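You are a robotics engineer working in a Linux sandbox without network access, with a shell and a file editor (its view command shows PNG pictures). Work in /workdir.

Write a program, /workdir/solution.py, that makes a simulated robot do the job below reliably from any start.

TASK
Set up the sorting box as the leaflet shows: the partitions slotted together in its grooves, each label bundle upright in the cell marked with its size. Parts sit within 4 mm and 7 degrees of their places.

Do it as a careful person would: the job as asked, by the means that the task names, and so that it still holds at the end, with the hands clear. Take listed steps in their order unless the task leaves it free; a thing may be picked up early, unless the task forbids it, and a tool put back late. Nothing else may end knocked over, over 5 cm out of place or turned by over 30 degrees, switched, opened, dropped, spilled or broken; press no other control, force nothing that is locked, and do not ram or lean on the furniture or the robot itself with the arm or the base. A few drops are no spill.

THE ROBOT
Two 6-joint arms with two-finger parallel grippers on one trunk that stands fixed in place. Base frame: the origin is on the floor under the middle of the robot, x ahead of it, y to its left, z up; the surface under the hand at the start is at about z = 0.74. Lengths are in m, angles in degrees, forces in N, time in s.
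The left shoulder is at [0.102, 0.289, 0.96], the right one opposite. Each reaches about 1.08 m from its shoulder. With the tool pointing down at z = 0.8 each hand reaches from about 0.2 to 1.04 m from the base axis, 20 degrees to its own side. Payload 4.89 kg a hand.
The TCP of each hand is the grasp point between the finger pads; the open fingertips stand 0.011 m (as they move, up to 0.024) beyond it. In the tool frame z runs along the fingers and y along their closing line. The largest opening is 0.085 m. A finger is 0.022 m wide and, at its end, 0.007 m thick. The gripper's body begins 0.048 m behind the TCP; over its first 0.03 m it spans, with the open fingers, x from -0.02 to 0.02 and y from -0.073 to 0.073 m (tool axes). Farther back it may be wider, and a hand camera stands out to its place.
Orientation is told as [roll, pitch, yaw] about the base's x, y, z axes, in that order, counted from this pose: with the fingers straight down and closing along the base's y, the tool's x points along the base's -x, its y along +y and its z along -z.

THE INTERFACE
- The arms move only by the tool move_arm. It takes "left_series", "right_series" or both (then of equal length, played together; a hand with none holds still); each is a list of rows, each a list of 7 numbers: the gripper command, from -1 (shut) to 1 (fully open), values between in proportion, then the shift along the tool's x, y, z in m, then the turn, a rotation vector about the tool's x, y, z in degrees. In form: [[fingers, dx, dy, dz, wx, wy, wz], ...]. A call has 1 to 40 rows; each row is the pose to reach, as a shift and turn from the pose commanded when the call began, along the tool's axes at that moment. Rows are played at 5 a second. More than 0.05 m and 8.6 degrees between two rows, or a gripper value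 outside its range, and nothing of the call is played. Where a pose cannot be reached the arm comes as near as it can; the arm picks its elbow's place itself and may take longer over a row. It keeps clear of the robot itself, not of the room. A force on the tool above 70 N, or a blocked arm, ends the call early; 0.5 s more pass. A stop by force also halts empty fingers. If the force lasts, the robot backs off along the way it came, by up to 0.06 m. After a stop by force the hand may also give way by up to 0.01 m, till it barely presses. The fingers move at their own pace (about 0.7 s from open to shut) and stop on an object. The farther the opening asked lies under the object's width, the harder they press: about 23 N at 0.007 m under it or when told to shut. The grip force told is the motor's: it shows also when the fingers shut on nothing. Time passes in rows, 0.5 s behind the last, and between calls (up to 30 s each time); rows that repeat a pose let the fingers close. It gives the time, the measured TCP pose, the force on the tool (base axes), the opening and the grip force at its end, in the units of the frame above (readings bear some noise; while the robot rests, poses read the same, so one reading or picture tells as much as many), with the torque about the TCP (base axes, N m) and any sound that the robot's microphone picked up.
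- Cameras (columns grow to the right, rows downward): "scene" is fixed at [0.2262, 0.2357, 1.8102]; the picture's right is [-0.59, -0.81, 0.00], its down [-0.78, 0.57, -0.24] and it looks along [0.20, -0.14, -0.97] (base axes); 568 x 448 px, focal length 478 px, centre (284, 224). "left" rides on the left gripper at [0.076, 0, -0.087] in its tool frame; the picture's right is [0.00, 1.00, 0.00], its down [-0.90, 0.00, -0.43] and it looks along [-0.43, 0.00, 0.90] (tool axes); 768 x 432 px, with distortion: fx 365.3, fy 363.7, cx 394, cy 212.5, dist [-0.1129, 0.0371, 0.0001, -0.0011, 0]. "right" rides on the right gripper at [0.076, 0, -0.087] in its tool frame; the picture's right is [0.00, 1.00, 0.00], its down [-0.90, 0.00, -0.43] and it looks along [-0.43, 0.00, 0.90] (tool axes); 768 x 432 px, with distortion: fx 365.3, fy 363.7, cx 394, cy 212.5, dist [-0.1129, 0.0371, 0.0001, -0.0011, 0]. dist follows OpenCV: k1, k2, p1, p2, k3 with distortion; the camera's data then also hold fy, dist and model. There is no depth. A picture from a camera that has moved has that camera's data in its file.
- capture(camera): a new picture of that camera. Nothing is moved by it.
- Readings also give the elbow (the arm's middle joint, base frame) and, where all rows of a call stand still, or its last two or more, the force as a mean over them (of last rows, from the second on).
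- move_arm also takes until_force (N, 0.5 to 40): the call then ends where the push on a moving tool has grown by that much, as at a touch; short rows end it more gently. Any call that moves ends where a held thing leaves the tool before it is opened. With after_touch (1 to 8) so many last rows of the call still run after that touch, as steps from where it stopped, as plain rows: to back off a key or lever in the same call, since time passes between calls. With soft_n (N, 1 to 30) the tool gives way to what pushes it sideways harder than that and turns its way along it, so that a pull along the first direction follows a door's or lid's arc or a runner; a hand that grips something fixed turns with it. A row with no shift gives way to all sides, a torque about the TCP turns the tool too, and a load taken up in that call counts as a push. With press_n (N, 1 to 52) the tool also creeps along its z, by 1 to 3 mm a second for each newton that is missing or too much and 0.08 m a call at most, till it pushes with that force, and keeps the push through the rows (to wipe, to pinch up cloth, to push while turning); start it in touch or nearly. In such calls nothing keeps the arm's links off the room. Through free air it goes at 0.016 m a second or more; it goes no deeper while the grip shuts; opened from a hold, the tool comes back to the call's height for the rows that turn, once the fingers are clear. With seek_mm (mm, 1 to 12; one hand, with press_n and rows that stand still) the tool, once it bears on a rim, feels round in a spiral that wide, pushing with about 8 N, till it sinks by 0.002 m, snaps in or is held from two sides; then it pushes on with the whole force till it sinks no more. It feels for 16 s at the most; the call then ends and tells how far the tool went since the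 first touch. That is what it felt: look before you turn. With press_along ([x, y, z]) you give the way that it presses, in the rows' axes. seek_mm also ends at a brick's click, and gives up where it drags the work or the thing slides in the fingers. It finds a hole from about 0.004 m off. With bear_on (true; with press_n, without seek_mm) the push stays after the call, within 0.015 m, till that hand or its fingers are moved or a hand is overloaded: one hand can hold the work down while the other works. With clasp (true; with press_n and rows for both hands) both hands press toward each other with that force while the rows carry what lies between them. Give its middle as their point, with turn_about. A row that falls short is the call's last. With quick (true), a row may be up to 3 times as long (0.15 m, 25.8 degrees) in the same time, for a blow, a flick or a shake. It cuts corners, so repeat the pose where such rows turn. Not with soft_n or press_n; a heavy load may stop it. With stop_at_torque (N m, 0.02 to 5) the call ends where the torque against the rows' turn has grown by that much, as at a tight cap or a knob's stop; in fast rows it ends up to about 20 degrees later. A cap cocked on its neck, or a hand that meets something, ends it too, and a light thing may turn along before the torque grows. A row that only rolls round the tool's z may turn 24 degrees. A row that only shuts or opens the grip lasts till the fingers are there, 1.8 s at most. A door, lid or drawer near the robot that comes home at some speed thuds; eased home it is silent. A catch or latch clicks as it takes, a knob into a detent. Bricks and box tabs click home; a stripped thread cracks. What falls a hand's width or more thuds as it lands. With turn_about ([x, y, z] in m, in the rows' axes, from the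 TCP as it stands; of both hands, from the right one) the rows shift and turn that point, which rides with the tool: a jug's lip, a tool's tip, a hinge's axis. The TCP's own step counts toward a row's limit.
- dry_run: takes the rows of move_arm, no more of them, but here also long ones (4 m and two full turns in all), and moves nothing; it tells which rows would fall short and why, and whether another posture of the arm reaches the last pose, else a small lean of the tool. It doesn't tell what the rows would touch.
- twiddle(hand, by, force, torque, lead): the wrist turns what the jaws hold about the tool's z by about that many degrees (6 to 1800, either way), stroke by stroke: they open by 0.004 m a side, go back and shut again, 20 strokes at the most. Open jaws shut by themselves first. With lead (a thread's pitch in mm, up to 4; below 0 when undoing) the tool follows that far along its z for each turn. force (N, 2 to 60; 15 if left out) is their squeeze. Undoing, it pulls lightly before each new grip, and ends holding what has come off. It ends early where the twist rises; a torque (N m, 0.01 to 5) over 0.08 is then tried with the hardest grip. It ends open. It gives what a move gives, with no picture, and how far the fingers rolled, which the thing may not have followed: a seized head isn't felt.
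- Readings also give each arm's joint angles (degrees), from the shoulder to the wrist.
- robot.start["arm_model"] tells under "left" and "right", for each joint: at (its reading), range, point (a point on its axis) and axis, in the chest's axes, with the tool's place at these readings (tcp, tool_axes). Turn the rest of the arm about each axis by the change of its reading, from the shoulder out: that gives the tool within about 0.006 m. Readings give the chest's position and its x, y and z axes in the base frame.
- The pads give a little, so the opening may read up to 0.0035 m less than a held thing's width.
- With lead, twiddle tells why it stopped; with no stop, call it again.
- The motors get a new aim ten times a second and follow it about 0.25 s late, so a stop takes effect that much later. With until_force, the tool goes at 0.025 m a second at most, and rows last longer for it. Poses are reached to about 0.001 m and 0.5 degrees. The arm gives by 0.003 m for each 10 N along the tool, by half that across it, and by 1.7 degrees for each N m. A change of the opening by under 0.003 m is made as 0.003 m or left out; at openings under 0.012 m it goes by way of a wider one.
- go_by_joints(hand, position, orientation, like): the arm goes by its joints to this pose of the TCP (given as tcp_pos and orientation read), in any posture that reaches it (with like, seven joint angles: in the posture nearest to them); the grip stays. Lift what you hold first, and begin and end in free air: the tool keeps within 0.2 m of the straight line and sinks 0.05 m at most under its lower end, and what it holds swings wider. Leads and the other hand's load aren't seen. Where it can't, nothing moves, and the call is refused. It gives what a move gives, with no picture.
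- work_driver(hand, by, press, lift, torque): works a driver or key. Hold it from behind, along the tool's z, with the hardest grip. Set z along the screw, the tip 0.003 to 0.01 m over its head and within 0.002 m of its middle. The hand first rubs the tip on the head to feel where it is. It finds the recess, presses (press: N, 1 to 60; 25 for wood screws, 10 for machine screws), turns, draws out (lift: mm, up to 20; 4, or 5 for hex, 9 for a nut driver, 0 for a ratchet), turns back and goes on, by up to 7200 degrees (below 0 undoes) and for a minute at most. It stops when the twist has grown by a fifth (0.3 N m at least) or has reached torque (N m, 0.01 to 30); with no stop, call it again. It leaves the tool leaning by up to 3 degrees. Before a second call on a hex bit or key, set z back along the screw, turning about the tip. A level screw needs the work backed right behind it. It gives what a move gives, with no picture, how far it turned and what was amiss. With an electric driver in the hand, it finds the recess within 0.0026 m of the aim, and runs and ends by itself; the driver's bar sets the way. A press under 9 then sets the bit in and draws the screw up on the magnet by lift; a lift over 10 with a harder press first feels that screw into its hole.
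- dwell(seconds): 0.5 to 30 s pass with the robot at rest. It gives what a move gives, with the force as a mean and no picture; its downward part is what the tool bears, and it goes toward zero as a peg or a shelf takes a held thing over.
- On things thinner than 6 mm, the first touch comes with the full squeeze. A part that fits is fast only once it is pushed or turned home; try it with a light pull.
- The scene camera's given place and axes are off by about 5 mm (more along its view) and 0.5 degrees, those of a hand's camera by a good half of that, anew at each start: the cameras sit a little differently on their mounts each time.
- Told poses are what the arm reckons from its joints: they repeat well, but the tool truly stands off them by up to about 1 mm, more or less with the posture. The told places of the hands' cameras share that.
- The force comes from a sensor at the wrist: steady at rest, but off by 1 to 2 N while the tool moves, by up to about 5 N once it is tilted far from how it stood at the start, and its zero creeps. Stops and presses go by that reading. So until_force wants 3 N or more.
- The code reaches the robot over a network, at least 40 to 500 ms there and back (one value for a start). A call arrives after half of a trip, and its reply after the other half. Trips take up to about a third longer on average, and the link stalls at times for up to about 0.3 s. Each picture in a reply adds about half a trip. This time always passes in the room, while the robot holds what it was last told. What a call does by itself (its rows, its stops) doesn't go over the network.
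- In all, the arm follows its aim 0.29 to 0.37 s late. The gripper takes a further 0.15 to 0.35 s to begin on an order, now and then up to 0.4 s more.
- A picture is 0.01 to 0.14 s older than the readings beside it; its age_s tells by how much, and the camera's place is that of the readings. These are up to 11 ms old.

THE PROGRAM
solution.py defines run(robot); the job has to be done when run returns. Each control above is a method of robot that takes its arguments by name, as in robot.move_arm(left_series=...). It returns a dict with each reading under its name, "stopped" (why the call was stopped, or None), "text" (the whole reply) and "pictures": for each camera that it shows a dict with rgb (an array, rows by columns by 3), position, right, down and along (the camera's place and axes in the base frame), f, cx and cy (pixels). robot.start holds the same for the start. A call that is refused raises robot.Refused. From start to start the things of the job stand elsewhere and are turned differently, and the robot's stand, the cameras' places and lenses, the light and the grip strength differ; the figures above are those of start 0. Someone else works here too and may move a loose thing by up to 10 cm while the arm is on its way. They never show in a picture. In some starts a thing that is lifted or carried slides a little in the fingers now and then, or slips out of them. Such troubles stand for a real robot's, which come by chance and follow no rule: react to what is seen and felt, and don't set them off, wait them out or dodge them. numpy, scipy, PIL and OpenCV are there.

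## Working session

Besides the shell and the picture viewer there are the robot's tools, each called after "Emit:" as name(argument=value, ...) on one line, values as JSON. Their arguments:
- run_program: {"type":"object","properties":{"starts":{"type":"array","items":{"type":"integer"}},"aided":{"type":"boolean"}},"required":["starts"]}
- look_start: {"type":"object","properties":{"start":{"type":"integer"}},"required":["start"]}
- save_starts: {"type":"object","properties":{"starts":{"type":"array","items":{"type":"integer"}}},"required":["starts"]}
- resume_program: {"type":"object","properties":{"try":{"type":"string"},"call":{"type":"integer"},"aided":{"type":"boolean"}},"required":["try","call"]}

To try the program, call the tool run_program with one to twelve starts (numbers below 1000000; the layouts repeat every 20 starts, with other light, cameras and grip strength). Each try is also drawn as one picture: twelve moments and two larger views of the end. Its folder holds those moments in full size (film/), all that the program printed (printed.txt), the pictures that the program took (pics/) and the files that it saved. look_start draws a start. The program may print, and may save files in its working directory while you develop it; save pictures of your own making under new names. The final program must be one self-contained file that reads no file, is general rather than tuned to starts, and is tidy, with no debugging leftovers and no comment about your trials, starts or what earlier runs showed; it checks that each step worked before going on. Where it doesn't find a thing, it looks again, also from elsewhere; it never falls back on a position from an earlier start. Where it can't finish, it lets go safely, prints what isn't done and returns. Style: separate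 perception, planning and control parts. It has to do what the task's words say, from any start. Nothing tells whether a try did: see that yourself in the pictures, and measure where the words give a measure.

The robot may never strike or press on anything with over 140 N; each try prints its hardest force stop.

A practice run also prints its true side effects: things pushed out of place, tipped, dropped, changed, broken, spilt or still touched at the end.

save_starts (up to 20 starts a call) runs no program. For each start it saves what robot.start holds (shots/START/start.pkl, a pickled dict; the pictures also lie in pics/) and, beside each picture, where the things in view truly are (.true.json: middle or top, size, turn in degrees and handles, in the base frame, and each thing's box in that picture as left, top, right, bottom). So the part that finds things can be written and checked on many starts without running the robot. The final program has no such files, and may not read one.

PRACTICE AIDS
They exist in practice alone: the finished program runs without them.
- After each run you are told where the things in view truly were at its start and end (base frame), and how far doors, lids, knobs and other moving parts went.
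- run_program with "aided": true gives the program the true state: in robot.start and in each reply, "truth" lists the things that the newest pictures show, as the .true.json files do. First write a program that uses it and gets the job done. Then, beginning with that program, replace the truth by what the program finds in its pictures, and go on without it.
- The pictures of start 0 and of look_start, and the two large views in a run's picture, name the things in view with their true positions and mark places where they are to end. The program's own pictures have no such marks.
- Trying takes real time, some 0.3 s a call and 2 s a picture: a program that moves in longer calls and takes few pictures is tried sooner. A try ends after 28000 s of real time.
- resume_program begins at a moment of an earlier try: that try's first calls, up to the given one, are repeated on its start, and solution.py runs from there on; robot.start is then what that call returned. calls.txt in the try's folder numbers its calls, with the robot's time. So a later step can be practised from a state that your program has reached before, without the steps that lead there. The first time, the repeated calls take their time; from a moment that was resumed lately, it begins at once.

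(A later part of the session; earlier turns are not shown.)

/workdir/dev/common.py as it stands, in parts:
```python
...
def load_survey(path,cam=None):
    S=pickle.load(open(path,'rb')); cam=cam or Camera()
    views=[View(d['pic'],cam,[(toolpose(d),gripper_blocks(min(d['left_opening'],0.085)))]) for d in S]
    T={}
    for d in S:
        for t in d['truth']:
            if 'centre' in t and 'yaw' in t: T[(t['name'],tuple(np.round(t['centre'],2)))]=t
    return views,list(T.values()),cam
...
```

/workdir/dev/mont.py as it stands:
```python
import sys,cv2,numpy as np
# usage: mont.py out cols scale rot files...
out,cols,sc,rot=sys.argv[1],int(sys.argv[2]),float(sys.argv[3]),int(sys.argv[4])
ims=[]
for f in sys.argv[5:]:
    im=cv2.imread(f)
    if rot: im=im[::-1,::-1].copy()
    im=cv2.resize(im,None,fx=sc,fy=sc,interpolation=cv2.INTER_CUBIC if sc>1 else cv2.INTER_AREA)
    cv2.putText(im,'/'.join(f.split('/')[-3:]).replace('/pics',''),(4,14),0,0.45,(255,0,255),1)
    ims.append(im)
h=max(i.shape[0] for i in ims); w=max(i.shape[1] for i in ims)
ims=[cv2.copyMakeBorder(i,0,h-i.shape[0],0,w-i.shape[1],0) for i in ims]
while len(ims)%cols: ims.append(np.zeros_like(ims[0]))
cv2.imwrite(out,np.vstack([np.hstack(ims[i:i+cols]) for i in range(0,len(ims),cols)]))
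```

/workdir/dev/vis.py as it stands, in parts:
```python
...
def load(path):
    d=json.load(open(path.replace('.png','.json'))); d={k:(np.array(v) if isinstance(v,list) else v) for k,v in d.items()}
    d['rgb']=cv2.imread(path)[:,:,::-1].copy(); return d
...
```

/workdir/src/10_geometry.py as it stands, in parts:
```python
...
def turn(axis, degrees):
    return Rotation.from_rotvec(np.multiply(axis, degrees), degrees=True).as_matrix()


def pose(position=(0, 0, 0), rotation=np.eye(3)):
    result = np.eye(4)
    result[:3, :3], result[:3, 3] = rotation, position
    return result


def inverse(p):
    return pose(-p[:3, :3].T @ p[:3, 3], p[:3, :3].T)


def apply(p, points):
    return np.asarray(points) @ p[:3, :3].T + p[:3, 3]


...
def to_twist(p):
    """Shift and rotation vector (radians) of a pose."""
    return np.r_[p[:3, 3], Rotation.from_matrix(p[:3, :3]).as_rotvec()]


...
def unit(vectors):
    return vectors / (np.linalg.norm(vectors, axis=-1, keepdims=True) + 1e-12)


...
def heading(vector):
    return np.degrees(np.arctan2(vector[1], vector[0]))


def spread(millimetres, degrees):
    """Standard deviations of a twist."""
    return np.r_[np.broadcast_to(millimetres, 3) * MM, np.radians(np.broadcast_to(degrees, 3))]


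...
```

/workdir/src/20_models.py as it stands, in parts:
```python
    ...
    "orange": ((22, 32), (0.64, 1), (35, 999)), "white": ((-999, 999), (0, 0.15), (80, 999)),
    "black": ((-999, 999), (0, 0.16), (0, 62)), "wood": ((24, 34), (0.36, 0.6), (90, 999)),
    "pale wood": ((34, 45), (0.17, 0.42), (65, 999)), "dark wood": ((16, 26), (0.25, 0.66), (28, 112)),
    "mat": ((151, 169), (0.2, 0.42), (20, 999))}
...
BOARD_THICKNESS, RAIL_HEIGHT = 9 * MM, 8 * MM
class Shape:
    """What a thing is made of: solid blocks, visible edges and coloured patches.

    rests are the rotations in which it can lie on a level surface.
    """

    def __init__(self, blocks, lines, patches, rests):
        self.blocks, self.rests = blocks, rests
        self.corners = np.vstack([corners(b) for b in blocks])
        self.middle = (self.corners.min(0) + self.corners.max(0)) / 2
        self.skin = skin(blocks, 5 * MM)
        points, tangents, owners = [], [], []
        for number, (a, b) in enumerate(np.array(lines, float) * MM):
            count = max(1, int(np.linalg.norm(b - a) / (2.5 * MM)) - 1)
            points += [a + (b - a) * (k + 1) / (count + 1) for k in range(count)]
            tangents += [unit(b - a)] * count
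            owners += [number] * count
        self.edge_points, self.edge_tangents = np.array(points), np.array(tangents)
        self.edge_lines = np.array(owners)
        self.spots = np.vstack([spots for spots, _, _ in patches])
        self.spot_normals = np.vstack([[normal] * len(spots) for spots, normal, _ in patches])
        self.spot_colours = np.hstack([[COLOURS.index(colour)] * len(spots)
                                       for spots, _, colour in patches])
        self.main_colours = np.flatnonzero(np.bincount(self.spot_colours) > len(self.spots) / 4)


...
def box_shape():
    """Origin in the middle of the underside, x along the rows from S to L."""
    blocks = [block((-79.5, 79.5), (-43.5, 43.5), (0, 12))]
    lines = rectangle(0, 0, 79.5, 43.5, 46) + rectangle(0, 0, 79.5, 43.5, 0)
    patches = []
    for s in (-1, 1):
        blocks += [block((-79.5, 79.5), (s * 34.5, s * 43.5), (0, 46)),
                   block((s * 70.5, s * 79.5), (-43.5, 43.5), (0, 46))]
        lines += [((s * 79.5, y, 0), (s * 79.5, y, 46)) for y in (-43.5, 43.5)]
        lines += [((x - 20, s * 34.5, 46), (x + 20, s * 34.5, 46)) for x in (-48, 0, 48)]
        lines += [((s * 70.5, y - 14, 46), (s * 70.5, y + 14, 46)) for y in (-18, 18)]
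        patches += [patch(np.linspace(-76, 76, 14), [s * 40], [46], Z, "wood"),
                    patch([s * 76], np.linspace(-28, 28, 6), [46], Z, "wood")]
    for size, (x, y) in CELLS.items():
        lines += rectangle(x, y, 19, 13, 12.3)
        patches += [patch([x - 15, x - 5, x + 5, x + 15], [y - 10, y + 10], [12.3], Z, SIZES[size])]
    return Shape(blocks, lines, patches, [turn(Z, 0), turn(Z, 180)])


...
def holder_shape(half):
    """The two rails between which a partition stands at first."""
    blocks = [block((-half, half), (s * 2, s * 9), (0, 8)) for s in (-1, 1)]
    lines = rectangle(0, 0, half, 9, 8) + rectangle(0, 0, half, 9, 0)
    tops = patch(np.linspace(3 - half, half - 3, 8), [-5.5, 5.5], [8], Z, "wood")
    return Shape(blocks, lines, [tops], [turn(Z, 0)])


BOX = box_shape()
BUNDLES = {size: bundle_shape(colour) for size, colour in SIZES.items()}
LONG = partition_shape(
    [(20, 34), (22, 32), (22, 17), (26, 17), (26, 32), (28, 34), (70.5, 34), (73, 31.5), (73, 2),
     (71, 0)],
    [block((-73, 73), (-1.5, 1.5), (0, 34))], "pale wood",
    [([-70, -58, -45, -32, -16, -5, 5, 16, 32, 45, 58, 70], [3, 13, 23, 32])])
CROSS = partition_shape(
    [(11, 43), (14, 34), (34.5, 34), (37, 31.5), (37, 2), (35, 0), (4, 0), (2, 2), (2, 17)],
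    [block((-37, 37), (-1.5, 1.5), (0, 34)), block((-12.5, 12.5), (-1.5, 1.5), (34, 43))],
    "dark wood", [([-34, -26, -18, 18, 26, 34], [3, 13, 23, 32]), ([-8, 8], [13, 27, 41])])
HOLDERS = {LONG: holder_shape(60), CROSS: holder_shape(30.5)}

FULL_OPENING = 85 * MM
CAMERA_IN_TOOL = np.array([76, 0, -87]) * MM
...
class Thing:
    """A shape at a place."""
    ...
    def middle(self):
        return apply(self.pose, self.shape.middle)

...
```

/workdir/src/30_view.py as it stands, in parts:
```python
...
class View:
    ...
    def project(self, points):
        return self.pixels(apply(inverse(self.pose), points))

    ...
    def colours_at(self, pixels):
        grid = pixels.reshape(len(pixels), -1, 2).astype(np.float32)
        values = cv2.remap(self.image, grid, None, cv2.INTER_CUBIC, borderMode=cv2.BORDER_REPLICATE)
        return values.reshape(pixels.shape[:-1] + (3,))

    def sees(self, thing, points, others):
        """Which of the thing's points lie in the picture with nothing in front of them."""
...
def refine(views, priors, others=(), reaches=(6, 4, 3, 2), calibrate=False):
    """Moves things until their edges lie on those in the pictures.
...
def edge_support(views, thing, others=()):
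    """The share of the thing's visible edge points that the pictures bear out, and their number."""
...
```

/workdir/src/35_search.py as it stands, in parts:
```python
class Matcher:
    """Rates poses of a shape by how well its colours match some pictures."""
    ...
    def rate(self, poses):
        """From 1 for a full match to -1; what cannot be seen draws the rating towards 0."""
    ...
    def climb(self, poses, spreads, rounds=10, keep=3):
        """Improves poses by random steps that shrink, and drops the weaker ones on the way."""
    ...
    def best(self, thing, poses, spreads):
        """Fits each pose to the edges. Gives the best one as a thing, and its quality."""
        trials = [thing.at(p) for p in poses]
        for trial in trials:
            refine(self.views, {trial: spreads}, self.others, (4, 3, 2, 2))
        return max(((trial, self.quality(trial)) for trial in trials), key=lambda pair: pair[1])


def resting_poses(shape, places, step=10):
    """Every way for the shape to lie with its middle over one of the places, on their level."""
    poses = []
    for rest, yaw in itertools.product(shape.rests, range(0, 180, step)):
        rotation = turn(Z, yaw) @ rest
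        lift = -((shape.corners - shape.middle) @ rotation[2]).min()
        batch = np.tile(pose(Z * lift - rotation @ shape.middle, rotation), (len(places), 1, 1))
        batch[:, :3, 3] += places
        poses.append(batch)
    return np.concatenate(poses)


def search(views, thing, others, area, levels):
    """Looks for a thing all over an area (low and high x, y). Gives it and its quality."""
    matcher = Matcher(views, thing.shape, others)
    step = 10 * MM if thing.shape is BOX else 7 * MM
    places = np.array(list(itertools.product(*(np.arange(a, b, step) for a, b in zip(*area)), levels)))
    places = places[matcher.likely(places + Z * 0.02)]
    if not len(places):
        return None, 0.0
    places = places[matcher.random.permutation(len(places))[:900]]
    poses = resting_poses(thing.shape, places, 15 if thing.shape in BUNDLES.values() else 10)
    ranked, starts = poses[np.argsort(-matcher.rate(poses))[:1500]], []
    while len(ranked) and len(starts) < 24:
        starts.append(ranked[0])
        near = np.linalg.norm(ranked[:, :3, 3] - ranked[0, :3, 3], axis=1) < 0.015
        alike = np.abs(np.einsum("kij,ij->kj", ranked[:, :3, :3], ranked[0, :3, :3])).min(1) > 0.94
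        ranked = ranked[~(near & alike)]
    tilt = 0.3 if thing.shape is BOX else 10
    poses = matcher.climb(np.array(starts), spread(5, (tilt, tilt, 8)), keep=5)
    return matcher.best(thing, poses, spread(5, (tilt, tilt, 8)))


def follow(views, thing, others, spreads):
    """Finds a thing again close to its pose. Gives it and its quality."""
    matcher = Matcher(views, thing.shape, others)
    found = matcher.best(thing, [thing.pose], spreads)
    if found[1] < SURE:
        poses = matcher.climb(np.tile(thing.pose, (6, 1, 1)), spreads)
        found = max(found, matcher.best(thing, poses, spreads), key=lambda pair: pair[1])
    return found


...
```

```bash
cd /workdir && ls runs/007_start22/pics runs/004_start0/pics && python dev/mont.py tmp/m.png 3 0.75 1 $(ls runs/007_start22/pics/*left.png | head -12) && cat shots/2/pics/000_scene.true.json | head -c 3500
```

```text
runs/004_start0/pics:
000_left.json
000_left.png
000_right.json
000_right.png
000_scene.json
000_scene.png
012_left.json
012_left.png
018_left.json
018_left.png
021_left.json
021_left.png
025_left.json
025_left.png
028_right.json
028_right.png
041_left.json
041_left.png
044_left.json
044_left.png
052_left.json
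052_left.png
058_left.json
058_left.png
059_right.json
059_right.png
065_left.json
065_left.png
073_left.json
073_left.png
079_left.json
079_left.png
080_right.json
080_right.png
086_left.json
086_left.png

runs/007_start22/pics:
000_left.json
000_left.png
000_right.json
000_right.png
000_scene.json
000_scene.png
005_left.json
005_left.png
007_left.json
007_left.png
010_left.json
010_left.png
012_left.json
012_left.png
015_left.json
015_left.png
017_left.json
017_left.png
020_left.json
020_left.png
022_left.json
022_left.png
025_left.json
025_left.png
027_left.json
027_left.png
030_left.json
030_left.png
032_left.json
032_left.png
038_right.json
038_right.png
041_right.json
041_right.png
043_right.json
043_right.png
046_right.json
046_right.png
{"time_s": 0.0, "things": [{"name": "long partition", "centre": [0.605, 0.168, 0.766], "size": [0.146, 0.003, 0.034], "yaw": -90.0, "tilt": 0, "foot_top_z": [0.749, 0.783], "box": [273, 175, 302, 212]}, {"name": "cross partition", "centre": [0.53, 0.168, 0.77], "size": [0.074, 0.003, 0.043], "yaw": -90.0, "tilt": 0, "foot_top_z": [0.749, 0.792], "box": [252, 188, 267, 210]}, {"name": "cross partition", "centre": [0.455, 0.168, 0.77], "size": [0.074, 0.003, 0.043], "yaw": -90.0, "tilt": 0, "foot_top_z": [0.749, 0.792], "box": [224, 195, 238, 222]}, {"name": "label bundle", "centre": [0.702, -0.166, 0.755], "size": [0.042, 0.03, 0.048], "yaw": 106.0, "tilt": 90, "foot_top_z": [0.74, 0.77], "box": [385, 245, 415, 273]}, {"name": "label bundle", "centre": [0.534, -0.138, 0.773], "size": [0.042, 0.03, 0.048], "yaw": 148.0, "tilt": 0, "foot_top_z": [0.749, 0.797], "box": [315, 253, 337, 281]}, {"name": "label bundle", "centre": [0.626, -0.053, 0.773], "size": [0.042, 0.03, 0.048], "yaw": 123.0, "tilt": 0, "foot_top_z": [0.749, 0.797], "box":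 [330, 220, 354, 249]}, {"name": "label bundle", "centre": [0.39, 0.092, 0.773], "size": [0.042, 0.03, 0.048], "yaw": -171.0, "tilt": 0, "foot_top_z": [0.749, 0.797], "box": [206, 214, 229, 244]}, {"name": "label bundle", "centre": [0.648, 0.102, 0.773], "size": [0.042, 0.03, 0.048], "yaw": -60.0, "tilt": 0, "foot_top_z": [0.749, 0.797], "box": [305, 186, 326, 213]}, {"name": "label bundle", "centre": [0.347, -0.233, 0.755], "size": [0.042, 0.03, 0.048], "yaw": -56.0, "tilt": 90, "foot_top_z": [0.74, 0.77], "box": [248, 315, 281, 350]}, {"name": "red t-shirt", "centre": [0.686, -0.377, 0.767], "corners": [[0.58, -0.37, 0.746], [0.726, -0.491, 0.748], [0.783, -0.301, 0.758], [0.63, -0.278, 0.767]], "top_z": 0.804, "own_corners": [[0.775, -0.358, 0.746], [0.704, -0.299, 0.759], [0.63, -0.29, 0.755], [0.721, -0.479, 0.745]], "lies_open": 0.24, "neck": [0.578, -0.345, 0.758], "box": [403, 279, 522, 357]}, {"name": "folded teal t-shirt", "centre": [0.535, 0.386, 0.77], "size": [0.18, 0.199, 0.02], "yaw": -89.0, "tilt": 0, "foot_top_z": [0.76, 0.781], "box": [185, 144, 266, 182]}, {"name": "shirt tray", "centre": [0.57, -0.385, 0.76], "size": [0.244, 0.456, 0.04], "yaw": -90.0, "tilt": 0, "foot_top_z": [0.74, 0.78], "box": [271, 262, 559, 447]}, {"name": "folded teal t-shirt", "centre": [0.541, 0.392, 0.75], "size": [0.18, 0.199, 0.02], "yaw": -91.0, "tilt": 0, "foot_top_z": [0.737, 0.762], "box": [187, 165, 266, 187]}, {"name": "yellow t-shirt", "centre": [0.46, -0.377, 0.766], "corners": [[0.353, -0.36, 0.752], [0.479, -0.484, 0.757], [0.567, -0.432, 0.754], [0.462, -0.287, 0.77]], "top_z": 0.805, "own_corners": [[0.516, -0.332, 0.76], [0.514, -0.364, 0.745], [0.457, -0.349, 0.745], [0.514, -0.481, 0.745]], "lies_open": 0.23, "neck": [0.426, -0.393, 0.748], "box": [299, 317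, 431, 408]}, {"name": "sorting box", "centre": [0.53, 0.005, 0.772], "size": [0.159, 0.087, 0.046], "yaw": -90.0, "tilt": 0, "foot_top_z": [0.749, 0.795], "box": [258, 202, 327, 265]}, {"name": "sorting box leaflet", "centre": [0.811, 0.074, 0.873], "size": [0.42, 0.193, 0.265], "yaw": -93.0, "tilt": 0, "foot_top_z": [0.74, 1.005], "box": [305, 98, 461, 252]}]}
```

View /workdir/tmp/m.png

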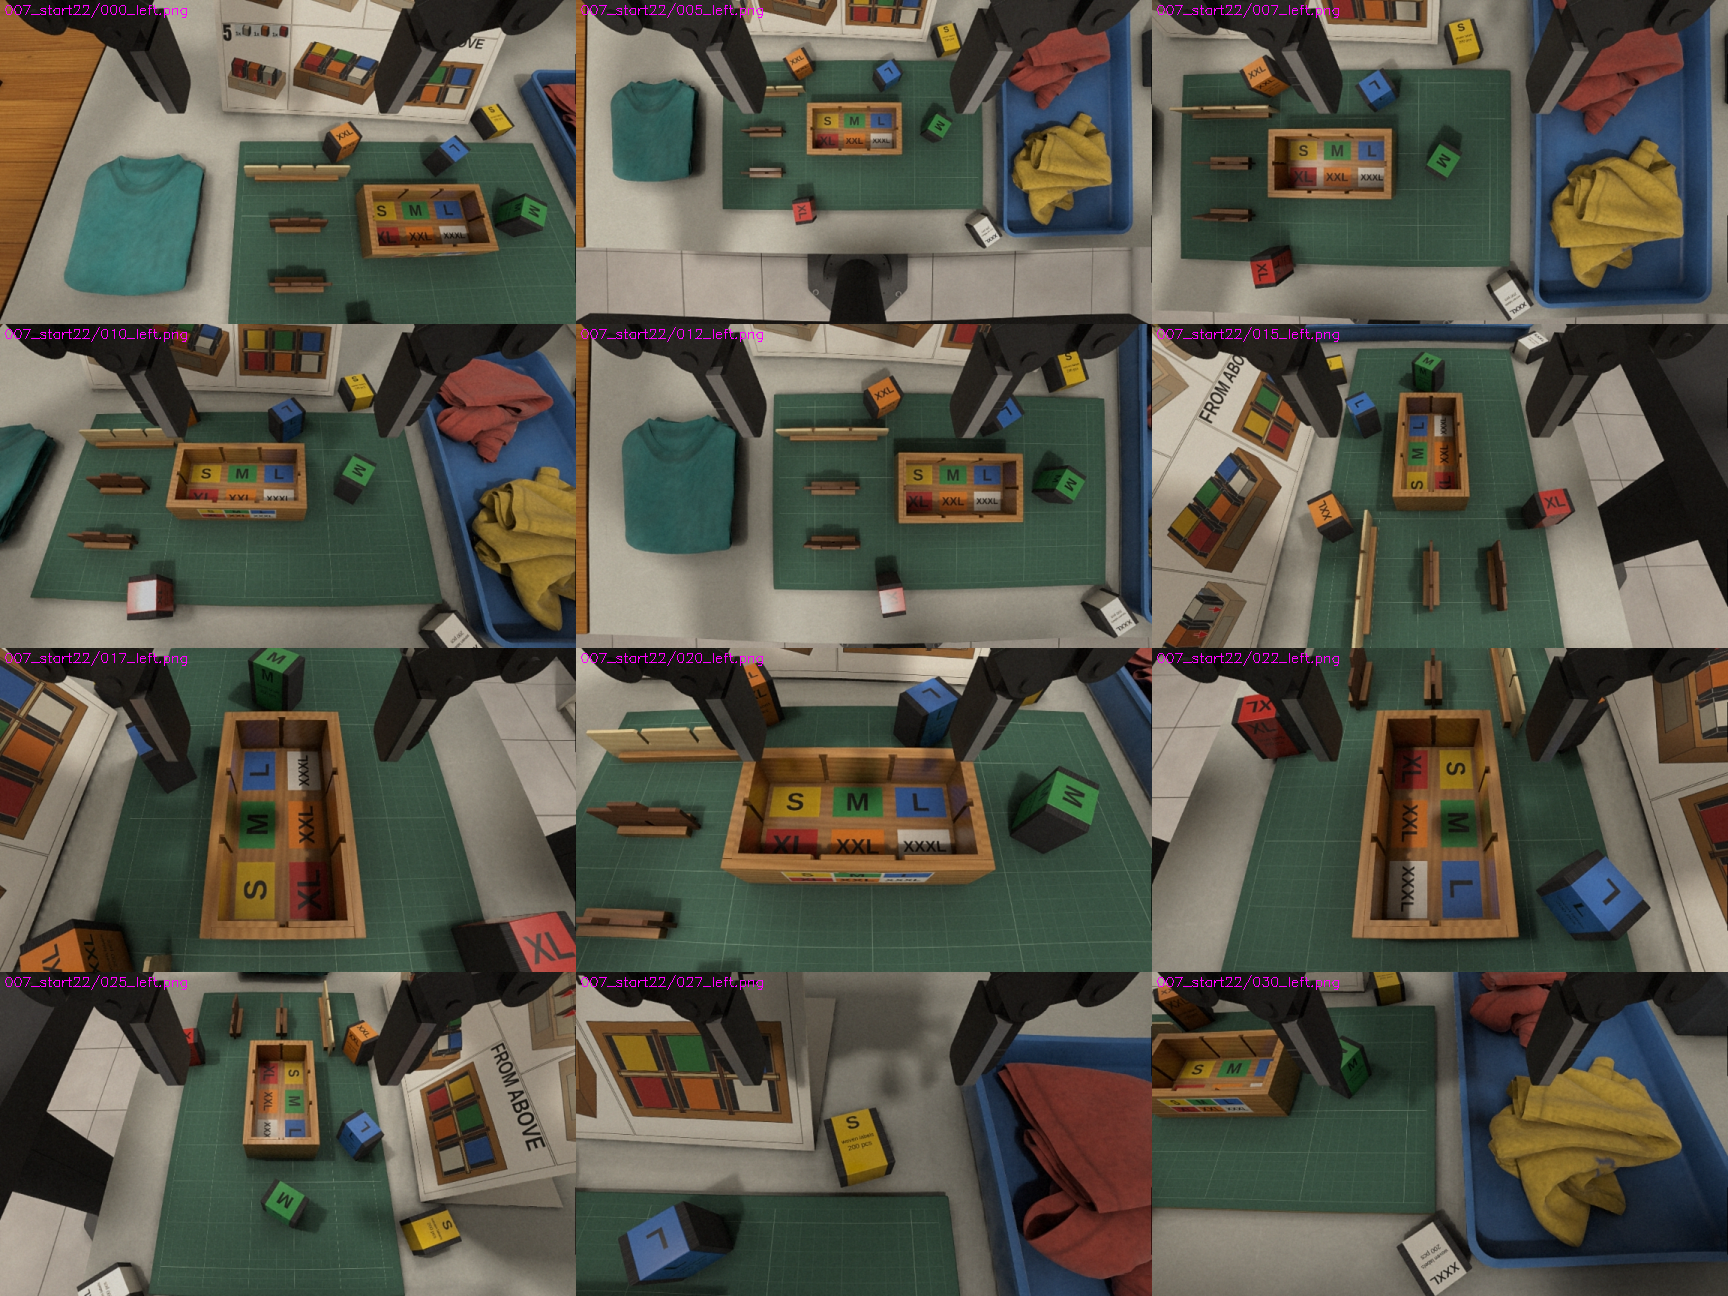

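```bash
cd /workdir && python - <<'E'
import pickle
s=pickle.load(open('shots/0/start.pkl','rb'))
for j in s['arm_model']['left']['joints'] if 'joints' in s['arm_model']['left'] else s['arm_model']['left'].items(): print(j)
print([k for k in s])
E
python - <<'E'
import re
p='/workdir/src/20_models.py'; t=open(p).read()
t=t.replace('''    rests are the rotations in which it can lie on a level surface.
    """

    def __init__(self, blocks, lines, patches, rests):
        self.blocks, self.rests = blocks, rests
''','''    rests are the rotations in which it can lie on a level surface; with only one, it never tips.
    """

    def __init__(self, blocks, lines, patches, rests):
        self.blocks, self.lines, self.patches, self.rests = blocks, lines, patches, rests
        self.play = spread(5, (10, 10, 8)) if len(rests) > 1 else spread((5, 5, 0.5), (0.1, 0.1, 8))
''')
t=t.replace('''    return Shape(blocks, lines, patches, [turn(Z, 0), turn(Z, 180)])''','''    return Shape(blocks, lines, patches, [turn(Z, 0)])''')
t=t.replace('''BOX = box_shape()
''','''def racked_shape(plate, holder):
    """A partition together with its holder."""
    showing = [(spots[spots[:, 2] > RAIL_HEIGHT], *rest) for spots, *rest in plate.patches]
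    return Shape(plate.blocks + holder.blocks, plate.lines + holder.lines, showing + holder.patches,
                 holder.rests)


BOX = box_shape()
''')
t=t.replace('''HOLDERS = {LONG: holder_shape(60), CROSS: holder_shape(30.5)}
''','''HOLDERS = {LONG: holder_shape(60), CROSS: holder_shape(30.5)}
RACKED = {plate: racked_shape(plate, holder) for plate, holder in HOLDERS.items()}
''')
open(p,'w').write(t)
p='/workdir/src/35_search.py'; t=open(p).read()
t=t.replace('''itertools.product(shape.rests, range(0, 180, step)):''','''itertools.product(shape.rests, range(0, 360 if shape is BOX else 180, step)):''')
t=t.replace('''    tilt = 0.3 if thing.shape is BOX else 10
    poses = matcher.climb(np.array(starts), spread(5, (tilt, tilt, 8)), keep=5)
    return matcher.best(thing, poses, spread(5, (tilt, tilt, 8)))''','''    poses = matcher.climb(np.array(starts), thing.shape.play, keep=5)
    return matcher.best(thing, poses, thing.shape.play)''')
open(p,'w').write(t)
E
cat > dev/t4.py <<'E'
exec(open('/workdir/dev/common.py').read())
import json
for f in sorted(glob.glob('runs/007*/survey.pkl')):
    views,T,cam=load_survey(f); st=int(f[14:16])
    t0=time.time()
    box,q=search(views[:1],Thing('box',BOX),[],([0.2,-0.4],[0.8,0.4]),[0.749]); print(st,'box',box.pose[:3,3]*1e3,heading(box.pose[:3,0]),round(q,2),round(time.time()-t0,1))
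    refine(views[:5],{box:spread(10,(.1,.1,3))},reaches=(8,5,3),calibrate=True)
    refine(views,{box:spread(10,(.1,.1,3))},reaches=(8,5,3,2,2),calibrate=True); cam.slack=spread(0.25,0.03)
    c=box.pose[:3,3]; area=(c[:2]-[0.28,0.35],c[:2]+[0.25,0.33]); known=[box]; vs=[views[i] for i in(0,1,2,3,4,8)]
    for sh in(LONG,CROSS,CROSS,CROSS):
        t0=time.time()
        th,q=search(vs,Thing('p',RACKED[sh]),known,area,[c[2]])
        if th is None: print('   none'); continue
        r=to_twist(inverse(box.pose)@th.pose)
        h=Thing('h',HOLDERS[sh],th.pose); th2,q2=follow(vs,Thing('p',sh,th.pose),known+[h],sh.play); r2=to_twist(inverse(th.pose)@th2.pose)
        print('   part',round(q,2),r[:3]*1e3,np.degrees(r[3:]),round(time.time()-t0,1),round(q2,2),r2[:3]*1e3,np.degrees(r2[3:])); known+=[th2,h]
E
python dev/t4.py
```

```text
('at', [-17.8, 13.04, 0.0, 94.29, 107.31, 90.0, -17.81])
('range', [[-170.0, 170.0], [-95.0, 112.0], [0.0, 0.0], [2.0, 164.0], [-66.0, 273.0], [-170.0, 170.0], [-175.0, 175.0]])
('point', [[0.06, 0.42, 0.0], [0.1022, 0.2886, 0.0], [0.1022, 0.2886, 0.0], [0.1534, 0.4426, 0.414], [0.5097, 0.5571, 0.2973], [0.5485, 0.4361, 0.2973], [0.6437, 0.4667, 0.1972]])
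('axis', [[0.0, 0.0, -1.0], [-0.3057, 0.9521, 0.0], [0.0, 0.0, 0.0], [-0.3057, 0.9521, 0.0], [0.3057, -0.9521, 0.0], [0.9521, 0.3057, -0.0004], [0.0004, 0.0001, 1.0]])
('slides', [False, False, False, False, False, False, False])
('tcp', [0.6436, 0.4667, 0.0552])
('tool_axes', [[-1.0, 0.0001, 0.0004], [0.0001, 1.0, -0.0001], [-0.0004, -0.0001, -1.0]])
['stopped', 'text', 'time', 'left_tcp_pos', 'left_orientation', 'left_contact_force', 'left_ft_torque', 'left_opening', 'left_grasp_force', 'left_joint angles', 'left_elbow', 'right_tcp_pos', 'right_orientation', 'right_contact_force', 'right_ft_torque', 'right_opening', 'right_grasp_force', 'right_joint angles', 'right_elbow', 'chest position', 'chest axes', 'pictures', 'arm_model']
22 box [531.09   3.14 749.07] -90.01167977072421 1.07 0.7
   part 0.74 [-163.27   75.19   -0.02] [  -0.14   -0.04 -179.94] 3.1 0.91 [-0.2   0.13  0.14] [ 0.12 -0.05  0.02]
   part 0.86 [-163.25   -0.07    0.59] [  -0.01   -0.03 -179.99] 2.3 0.84 [-0.45 -0.04  0.75] [-0.58 -0.12 -0.19]
   part 0.64 [-163.32  -75.21    0.57] [  -0.04   -0.11 -179.94] 2.7 0.91 [-0.22 -0.06  0.18] [0.13 0.06 0.05]
   part 0.31 [-76.7  222.55   0.74] [  0.18   0.15 147.75] 2.9 0.48 [10.54 -7.34 12.  ] [-28.34 -17.63   4.94]
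23 box [424.71 -92.31 748.38] -90.23177465646486 1.05 0.7
   part 0.79 [-163.34   75.3    -0.25] [  -0.1     0.46 -179.96] 3.1 0.92 [-0.3   0.16  0.33] [0.24 0.08 0.01]
   part 0.87 [-163.68    0.11    0.08] [   0.4     0.2  -179.93] 2.3 0.87 [-0.69  0.02  0.22] [-0.01 -0.28  0.02]
   part 0.36 [ -0.67 254.63   1.17] [ -0.13  -0.13 155.78] 3.8 0.47 [ -0.43 -15.43   5.78] [-29.7   -4.26   2.36]
   part 0.35 [ -0.65 253.35   2.19] [ -0.09  -0.34 156.11] 2.7 0.47 [  0.39 -17.64   5.16] [-30.28   4.3   -4.27]
24 box [428.09   3.76 748.94] -89.70749387270737 1.03 0.7
   part 0.88 [-163.36   75.16   -0.2 ] [  -0.14   -0.15 -179.97] 3.2 1.02 [-0.24 -0.15  0.3 ] [-0.32  0.09  0.01]
   part 0.73 [-163.21   -0.1     0.22] [   0.27   -0.32 -179.89] 2.3 0.83 [-0.44 -0.33  0.41] [-0.74 -0.27 -0.04]
   part 0.71 [-163.36  -75.25    0.54] [  -0.21   -0.52 -179.91] 2.3 0.87 [-0.25 -0.24 -0.02] [-0.2  -0.01 -0.  ]
   part 0.4 [-46.79 217.67   2.44] [ -0.2    0.13 158.77] 2.8 0.5 [11.83 -8.54 12.59] [-22.38 -29.48  -4.76]
25 box [481.34  99.69 748.24] -89.8519364383667 0.97 0.7
   part 0.78 [-163.11   75.17   -0.19] [   0.08   -0.01 -179.99] 3.1 0.89 [-0.37 -0.15 -0.05] [0.09 0.2  0.02]
   part 0.83 [-163.25   -0.02    0.15] [  -0.2     0.27 -179.91] 2.6 0.8 [-9.27 -0.18 -6.63] [-0.68 18.45  0.2 ]
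   part 0.74 [-163.08  -75.17    0.74] [   0.25   -0.36 -179.9 ] 2.5 0.81 [-0.42  1.   -8.36] [4.01 0.67 0.26]
   part 0.83 [-163.19  -75.1     0.24] [   0.27   -0.16 -179.89] 2.6 0.8 [-0.64  0.04 -0.38] [ 0.3   3.48 -0.16]
29 box [430.73   4.96 748.33] -89.82676666480941 1.01 0.7
   part 0.87 [-163.15   75.07   -0.13] [  0.01   0.26 180.  ] 3.2 1.02 [-0.29 -0.06  0.37] [-0.2   0.15  0.01]
   part 0.75 [-163.05   -0.15    0.35] [ -0.19   0.07 179.93] 2.4 0.83 [-0.37 -0.08  0.56] [-0.48  0.06 -0.03]
   part 0.73 [-163.19  -75.32    0.49] [  -0.12   -0.63 -179.88] 2.7 0.86 [-0.27 -0.24  0.33] [-0.15  0.14  0.04]
   part 0.42 [-70.62 215.63   1.7 ] [ -0.18   0.04 156.8 ] 3.2 0.51 [11.27 -7.93 15.04] [-22.55 -13.64  -1.67]
35 box [428.44   4.37 748.73] -90.11531974893096 1.05 0.7
   part 0.85 [-163.31   74.93    0.13] [  -0.1     0.02 -179.93] 3.2 1.02 [-0.42 -0.05 -0.14] [ 0.05  0.33 -0.08]
   part 0.76 [-163.5    -0.24    0.01] [  -0.04   -0.26 -179.95] 2.3 0.92 [-0.24 -0.12  0.05] [-0.35 -0.26 -0.02]
   part 0.57 [-163.3   -75.45    0.75] [   0.33   -0.51 -179.9 ] 2.3 0.89 [-0.25 -0.2   0.1 ] [-0.1  -0.22 -0.  ]
   part 0.33 [ 18.24 255.21   1.03] [ -0.25   0.12 175.49] 3.5 0.52 [  5.05 -13.44  21.59] [-38.69 -24.08   3.58]
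```

```bash
cd /workdir && cat > dev/t5.py <<'E'
exec(open('/workdir/dev/common.py').read())
rows=[]
for f in sorted(glob.glob('runs/007*/survey.pkl'))[:4]:
    views,T,cam=load_survey(f); st=int(f[14:16])
    box,q=search(views[:1],Thing('box',BOX),[],([0.2,-0.4],[0.8,0.4]),[0.749])
    refine(views[:5],{box:spread(10,(.1,.1,3))},reaches=(8,5,3),calibrate=True)
    refine(views,{box:spread(10,(.1,.1,3))},reaches=(8,5,3,2,2),calibrate=True); cam.slack=spread(0.25,0.03)
    row=[]
    for y in (0,-0.075):
        th=Thing('p',RACKED[CROSS],box.pose@pose([-0.163,y,0]))
        for i in (0,2,3,4):
            v=views[i]; m=Matcher([v],th.shape,[box]); u=v.project(th.middle[None])[0].astype(int)
            im=np.clip(v.image*cam.gains*1.3,0,255).astype(np.uint8)[:,:,::-1]
            im=cv2.copyMakeBorder(im,60,60,60,60,0)[u[1]:u[1]+120,u[0]:u[0]+120]
            im=cv2.resize(im[::-1,::-1],None,fx=1.8,fy=1.8,interpolation=cv2.INTER_CUBIC)
            cv2.putText(im,'%d r%.2f e%.2f'%(st,m.rate(th.pose[None])[0],edge_support([v],th,[box])[0]),(2,14),0,0.5,(255,0,255),1); row.append(im)
        sp=apply(th.pose,th.shape.spots); n=th.shape.spot_normals@th.pose[:3,:3].T
        for col in set(th.shape.spot_colours):
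            H=[]
            for v in views:
                k=(th.shape.spot_colours==col)&((unit(v.eye-sp)*n).sum(1)>0.3)&v.sees(th,sp,[box])
                if k.any(): H.append(cv2.cvtColor((v.colours_at(v.project(sp[k]))*cam.gains)[None].astype(np.float32),cv2.COLOR_RGB2HSV)[0])
            print(st,y,COLOURS[col],np.percentile(np.vstack(H),[10,30,50,70,90],axis=0).T.ravel())
    rows.append(np.hstack(row))
cv2.imwrite('tmp/o.png',np.vstack(rows))
E
python dev/t5.py
```

```text
22 0 dark wood [ 20.22  21.81  23.01  24.72  28.05   0.31   0.39   0.43   0.58   0.64  50.74  63.75  83.75  98.19 106.58]
22 0 wood [ 25.13  26.79  27.62  28.4   29.     0.36   0.4    0.45   0.47   0.5   88.92  96.71 114.62 128.08 134.53]
22 -0.075 dark wood [ 19.45  20.37  21.42  22.48  26.13   0.31   0.33   0.35   0.38   0.42  76.27  90.45  99.38 105.13 111.24]
22 -0.075 wood [ 20.87  25.65  26.84  27.75  28.58   0.17   0.41   0.43   0.47   0.53  72.86  91.79 100.16 125.77 147.91]
23 0 dark wood [ 20.17  21.06  22.48  23.78  25.22   0.31   0.35   0.4    0.54   0.58  47.32  63.04  87.46 101.26 107.44]
23 0 wood [ 25.03  25.94  26.6   26.94  27.98   0.36   0.39   0.41   0.45   0.49  83.64 105.25 114.8  122.48 128.71]
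23 -0.075 dark wood [19.98 21.26 21.99 22.99 24.93  0.31  0.35  0.4   0.43  0.48 55.34 64.85 75.95 81.55 95.36]
23 -0.075 wood [ 24.53  25.19  26.25  27.18  29.01   0.36   0.39   0.42   0.49   0.63  58.3   81.18  98.21 107.27 111.45]
24 0 dark wood [ 20.01  21.29  23.05  24.4   29.3    0.24   0.36   0.41   0.56   0.6   52.66  68.    88.26 102.67 113.19]
24 0 wood [ 22.44  25.69  26.46  27.24  27.84   0.21   0.36   0.42   0.45   0.48  99.33 112.56 124.71 143.67 155.14]
24 -0.075 dark wood [ 18.87  20.28  21.08  22.3   25.34   0.27   0.31   0.33   0.36   0.38  85.62  94.23 102.87 111.82 120.32]
24 -0.075 wood [ 24.68  25.3   25.86  26.48  27.43   0.36   0.39   0.42   0.44   0.49  75.8   97.58 108.5  113.97 147.42]
25 0 dark wood [ 20.76  22.48  23.71  24.88  32.69   0.23   0.35   0.39   0.51   0.58  42.88  72.19  85.96  91.61 114.  ]
25 0 wood [ 25.09  26.24  26.94  27.56  28.99   0.32   0.36   0.4    0.43   0.47  99.02 107.77 112.46 119.48 150.39]
25 -0.075 dark wood [ 19.61  20.85  21.75  23.03  29.04   0.28   0.33   0.34   0.37   0.38  79.39  84.    89.6   99.25 124.79]
25 -0.075 wood [ 24.33  25.2   26.17  26.9   27.44   0.31   0.36   0.4    0.44   0.49  84.34  97.93 105.18 110.18 117.59]
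```

View /workdir/tmp/o.png

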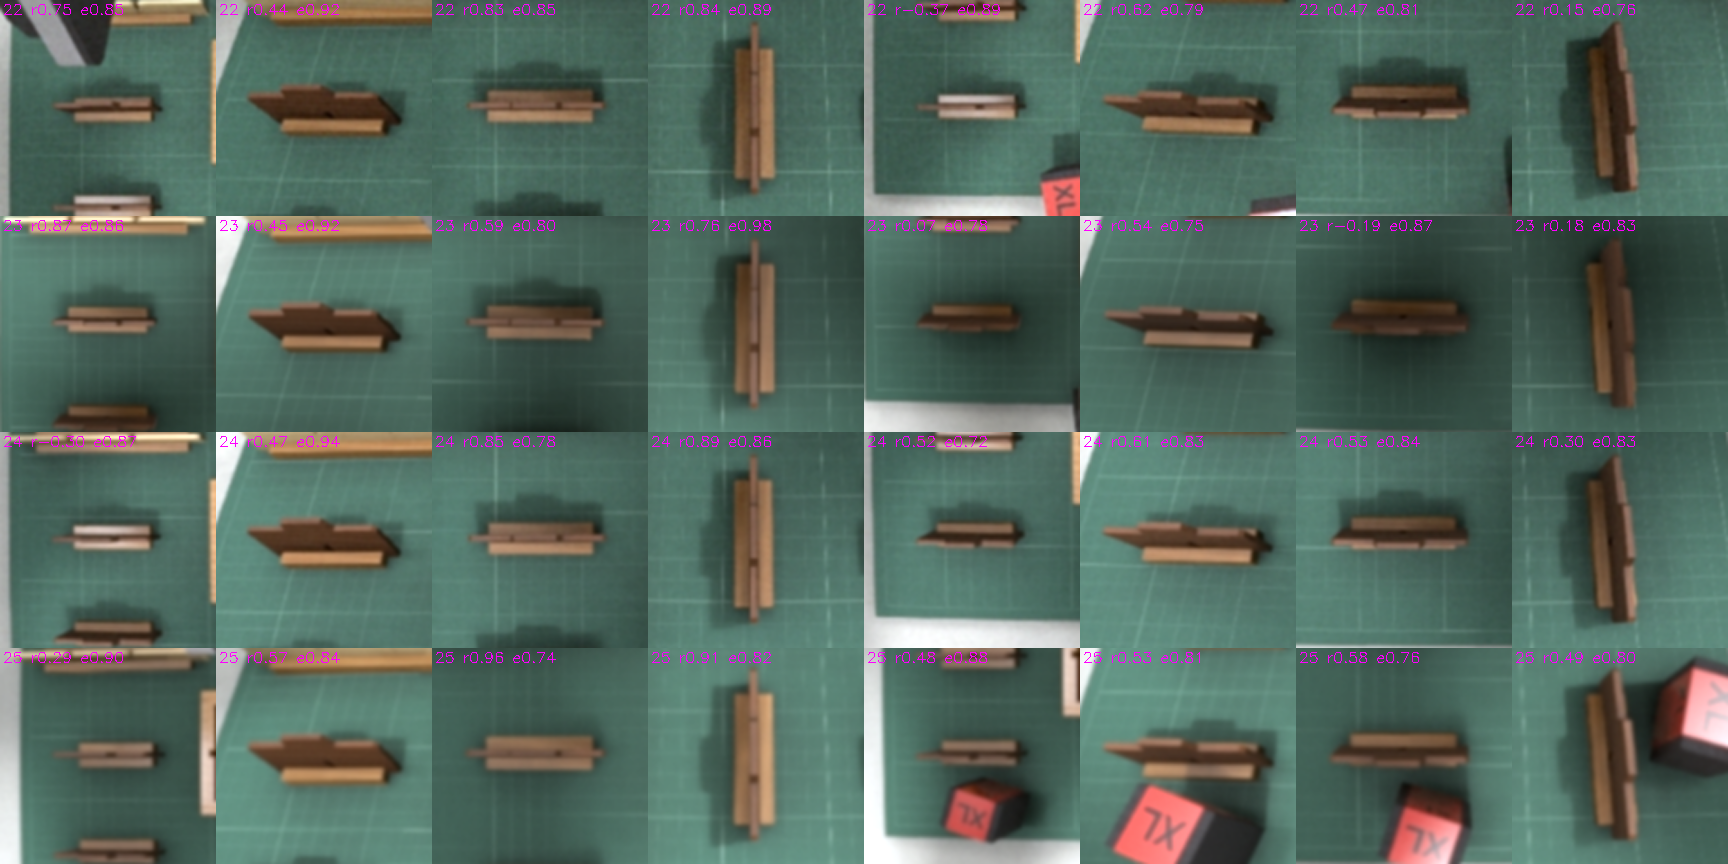

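```bash
cd /workdir && python - <<'E'
p='/workdir/src/20_models.py'; t=open(p).read()
t=t.replace('''"wood": ((24, 34), (0.36, 0.6), (90, 999)),
    "pale wood": ((34, 45), (0.17, 0.42), (65, 999)), "dark wood": ((16, 26), (0.25, 0.66), (28, 112)),''','''"wood": ((19, 38), (0.27, 0.62), (45, 999)),
    "pale wood": ((34, 46), (0.17, 0.48), (55, 999)), "dark wood": ((15, 27), (0.24, 0.66), (25, 125)),''')
open(p,'w').write(t)
p='/workdir/src/35_search.py'; t=open(p).read()
t=t.replace('''        found = max(found, matcher.best(thing, poses, spreads), key=lambda pair: pair[1])
    return found''','''        other = matcher.best(thing, poses, spreads)
        if other[1] > found[1] + 0.1:
            return other
    return found''')
open(p,'w').write(t)
E
python dev/t4.py
```

```text
22 box [532.63   3.11 748.24] -90.01037230198206 1.07 0.6
   part 0.86 [-163.3    75.18   -0.2 ] [  -0.07   -0.18 -179.95] 2.4 0.94 [-0.23  0.15  0.32] [ 0.05 -0.1   0.03]
   part 0.96 [-163.25   -0.05    0.26] [ -0.4    0.02 179.99] 1.7 0.86 [-0.53 -0.01  1.09] [-0.5  -0.51 -0.15]
   part 0.86 [-163.37  -75.24    0.72] [  -0.42   -0.26 -179.94] 1.8 0.92 [-0.29 -0.07  0.09] [0.07 0.32 0.05]
   part 0.57 [-84.51 223.5    1.24] [  0.09   0.06 152.18] 2.0 0.5 [-3.92  0.68  1.79] [-0.39  4.95 -1.18]
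23 box [425.48 -93.1  748.58] -90.24001445604671 1.05 0.5
   part 0.88 [-163.33   75.26   -0.73] [ -0.28   0.06 179.98] 2.1 0.93 [-0.3   0.15  0.79] [-0.06 -0.18  0.06]
   part 0.99 [-163.58    0.04    0.44] [   0.4    -0.02 -179.94] 1.5 0.91 [-0.17 -0.23 -0.12] [-0.4  -0.48  0.03]
   part 0.95 [-163.46  -75.25    0.71] [   0.39   -0.28 -179.87] 1.5 0.93 [-0.19 -0.1  -0.01] [ 0.06 -0.13  0.  ]
   part 0.53 [ -0.95 254.51   0.97] [ -0.14  -0.23 155.53] 1.6 0.58 [ -1.07 -12.69  11.02] [-32.46  -5.41   2.99]
24 box [428.77   4.38 748.92] -89.71123126588651 1.05 0.4
   part 0.98 [-163.27   75.06    0.04] [   0.01   -0.34 -179.99] 1.9 1.02 [-0.17 -0.24  0.07] [-0.44 -0.01  0.03]
   part 0.92 [-163.41  -75.23   -0.07] [   0.25   -0.13 -179.88] 1.4 0.9 [-0.27 -0.18  0.62] [ 0.12 -0.34 -0.04]
   part 0.87 [-163.26   -0.08    0.15] [   0.09   -0.21 -179.93] 1.5 0.84 [-0.49 -0.3   0.44] [-0.63 -0.16 -0.  ]
   part 0.54 [-47.   218.07   2.03] [ -0.09   0.21 158.14] 1.6 0.54 [ 6.5  -7.72 11.75] [-22.82 -13.76  -5.24]
25 box [480.39  99.72 749.56] -89.84709351253457 1.0 0.5
   part 0.9 [-163.07   75.18    0.04] [   0.      0.24 -179.98] 3.1 0.91 [-0.3  -0.16 -0.21] [ 0.21  0.29 -0.  ]
   part 0.93 [-163.29  -75.19    0.19] [  -0.02   -0.25 -179.91] 2.8 0.85 [-0.24 -0.24  0.38] [-0.11  0.07  0.03]
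   part 0.95 [-163.49  -75.16   -0.  ] [  0.12   0.32 179.94] 2.8 0.79 [-0.81 -0.05  1.09] [0.34 0.98 0.4 ]
   part 1.0 [-163.52  -75.18   -0.29] [ -0.02   0.03 179.87] 2.8 0.79 [-1.23  0.01  0.7 ] [0.43 1.83 0.63]
29 box [430.38   4.77 748.5 ] -89.8258366752092 0.62 0.7
   part 0.98 [-163.11   75.06    0.15] [  -0.21   -0.04 -179.97] 3.2 1.02 [-0.24 -0.08  0.1 ] [-0.08  0.27 -0.02]
   part 0.93 [-163.2   -75.32    0.3 ] [   0.01   -0.54 -179.87] 2.4 0.9 [-0.25 -0.24  0.6 ] [-0.08 -0.    0.03]
   part 0.87 [-163.21   -0.13    0.09] [ -0.07   0.03 179.94] 2.7 0.87 [-0.58 -0.05  0.86] [-0.44  0.13 -0.05]
   part 0.6 [-78.31 217.8    2.69] [  0.06   0.23 157.14] 3.5 0.57 [-2.63  1.76  3.49] [-0.26  2.09 -0.63]
35 box [429.18   5.46 749.15] -90.1217558164361 1.05 0.7
   part 0.95 [-163.31   75.04   -0.43] [   0.42   -0.02 -180.  ] 3.2 1.03 [-0.44  0.06  0.37] [ 0.04 -0.   -0.01]
   part 0.94 [-163.62   -0.16   -0.19] [   0.3     0.14 -179.96] 2.3 0.94 [-0.35 -0.04  0.22] [-0.1  -0.45 -0.02]
   part 0.92 [-163.51  -75.46    0.29] [  -0.17   -0.31 -179.92] 2.3 0.92 [-0.46 -0.2   0.56] [0.04 0.08 0.01]
   part 0.53 [ 19.41 259.13   0.25] [  0.    -0.2  168.08] 2.6 0.51 [-2.79  2.16  2.06] [ 1.54  5.52 -3.83]
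```

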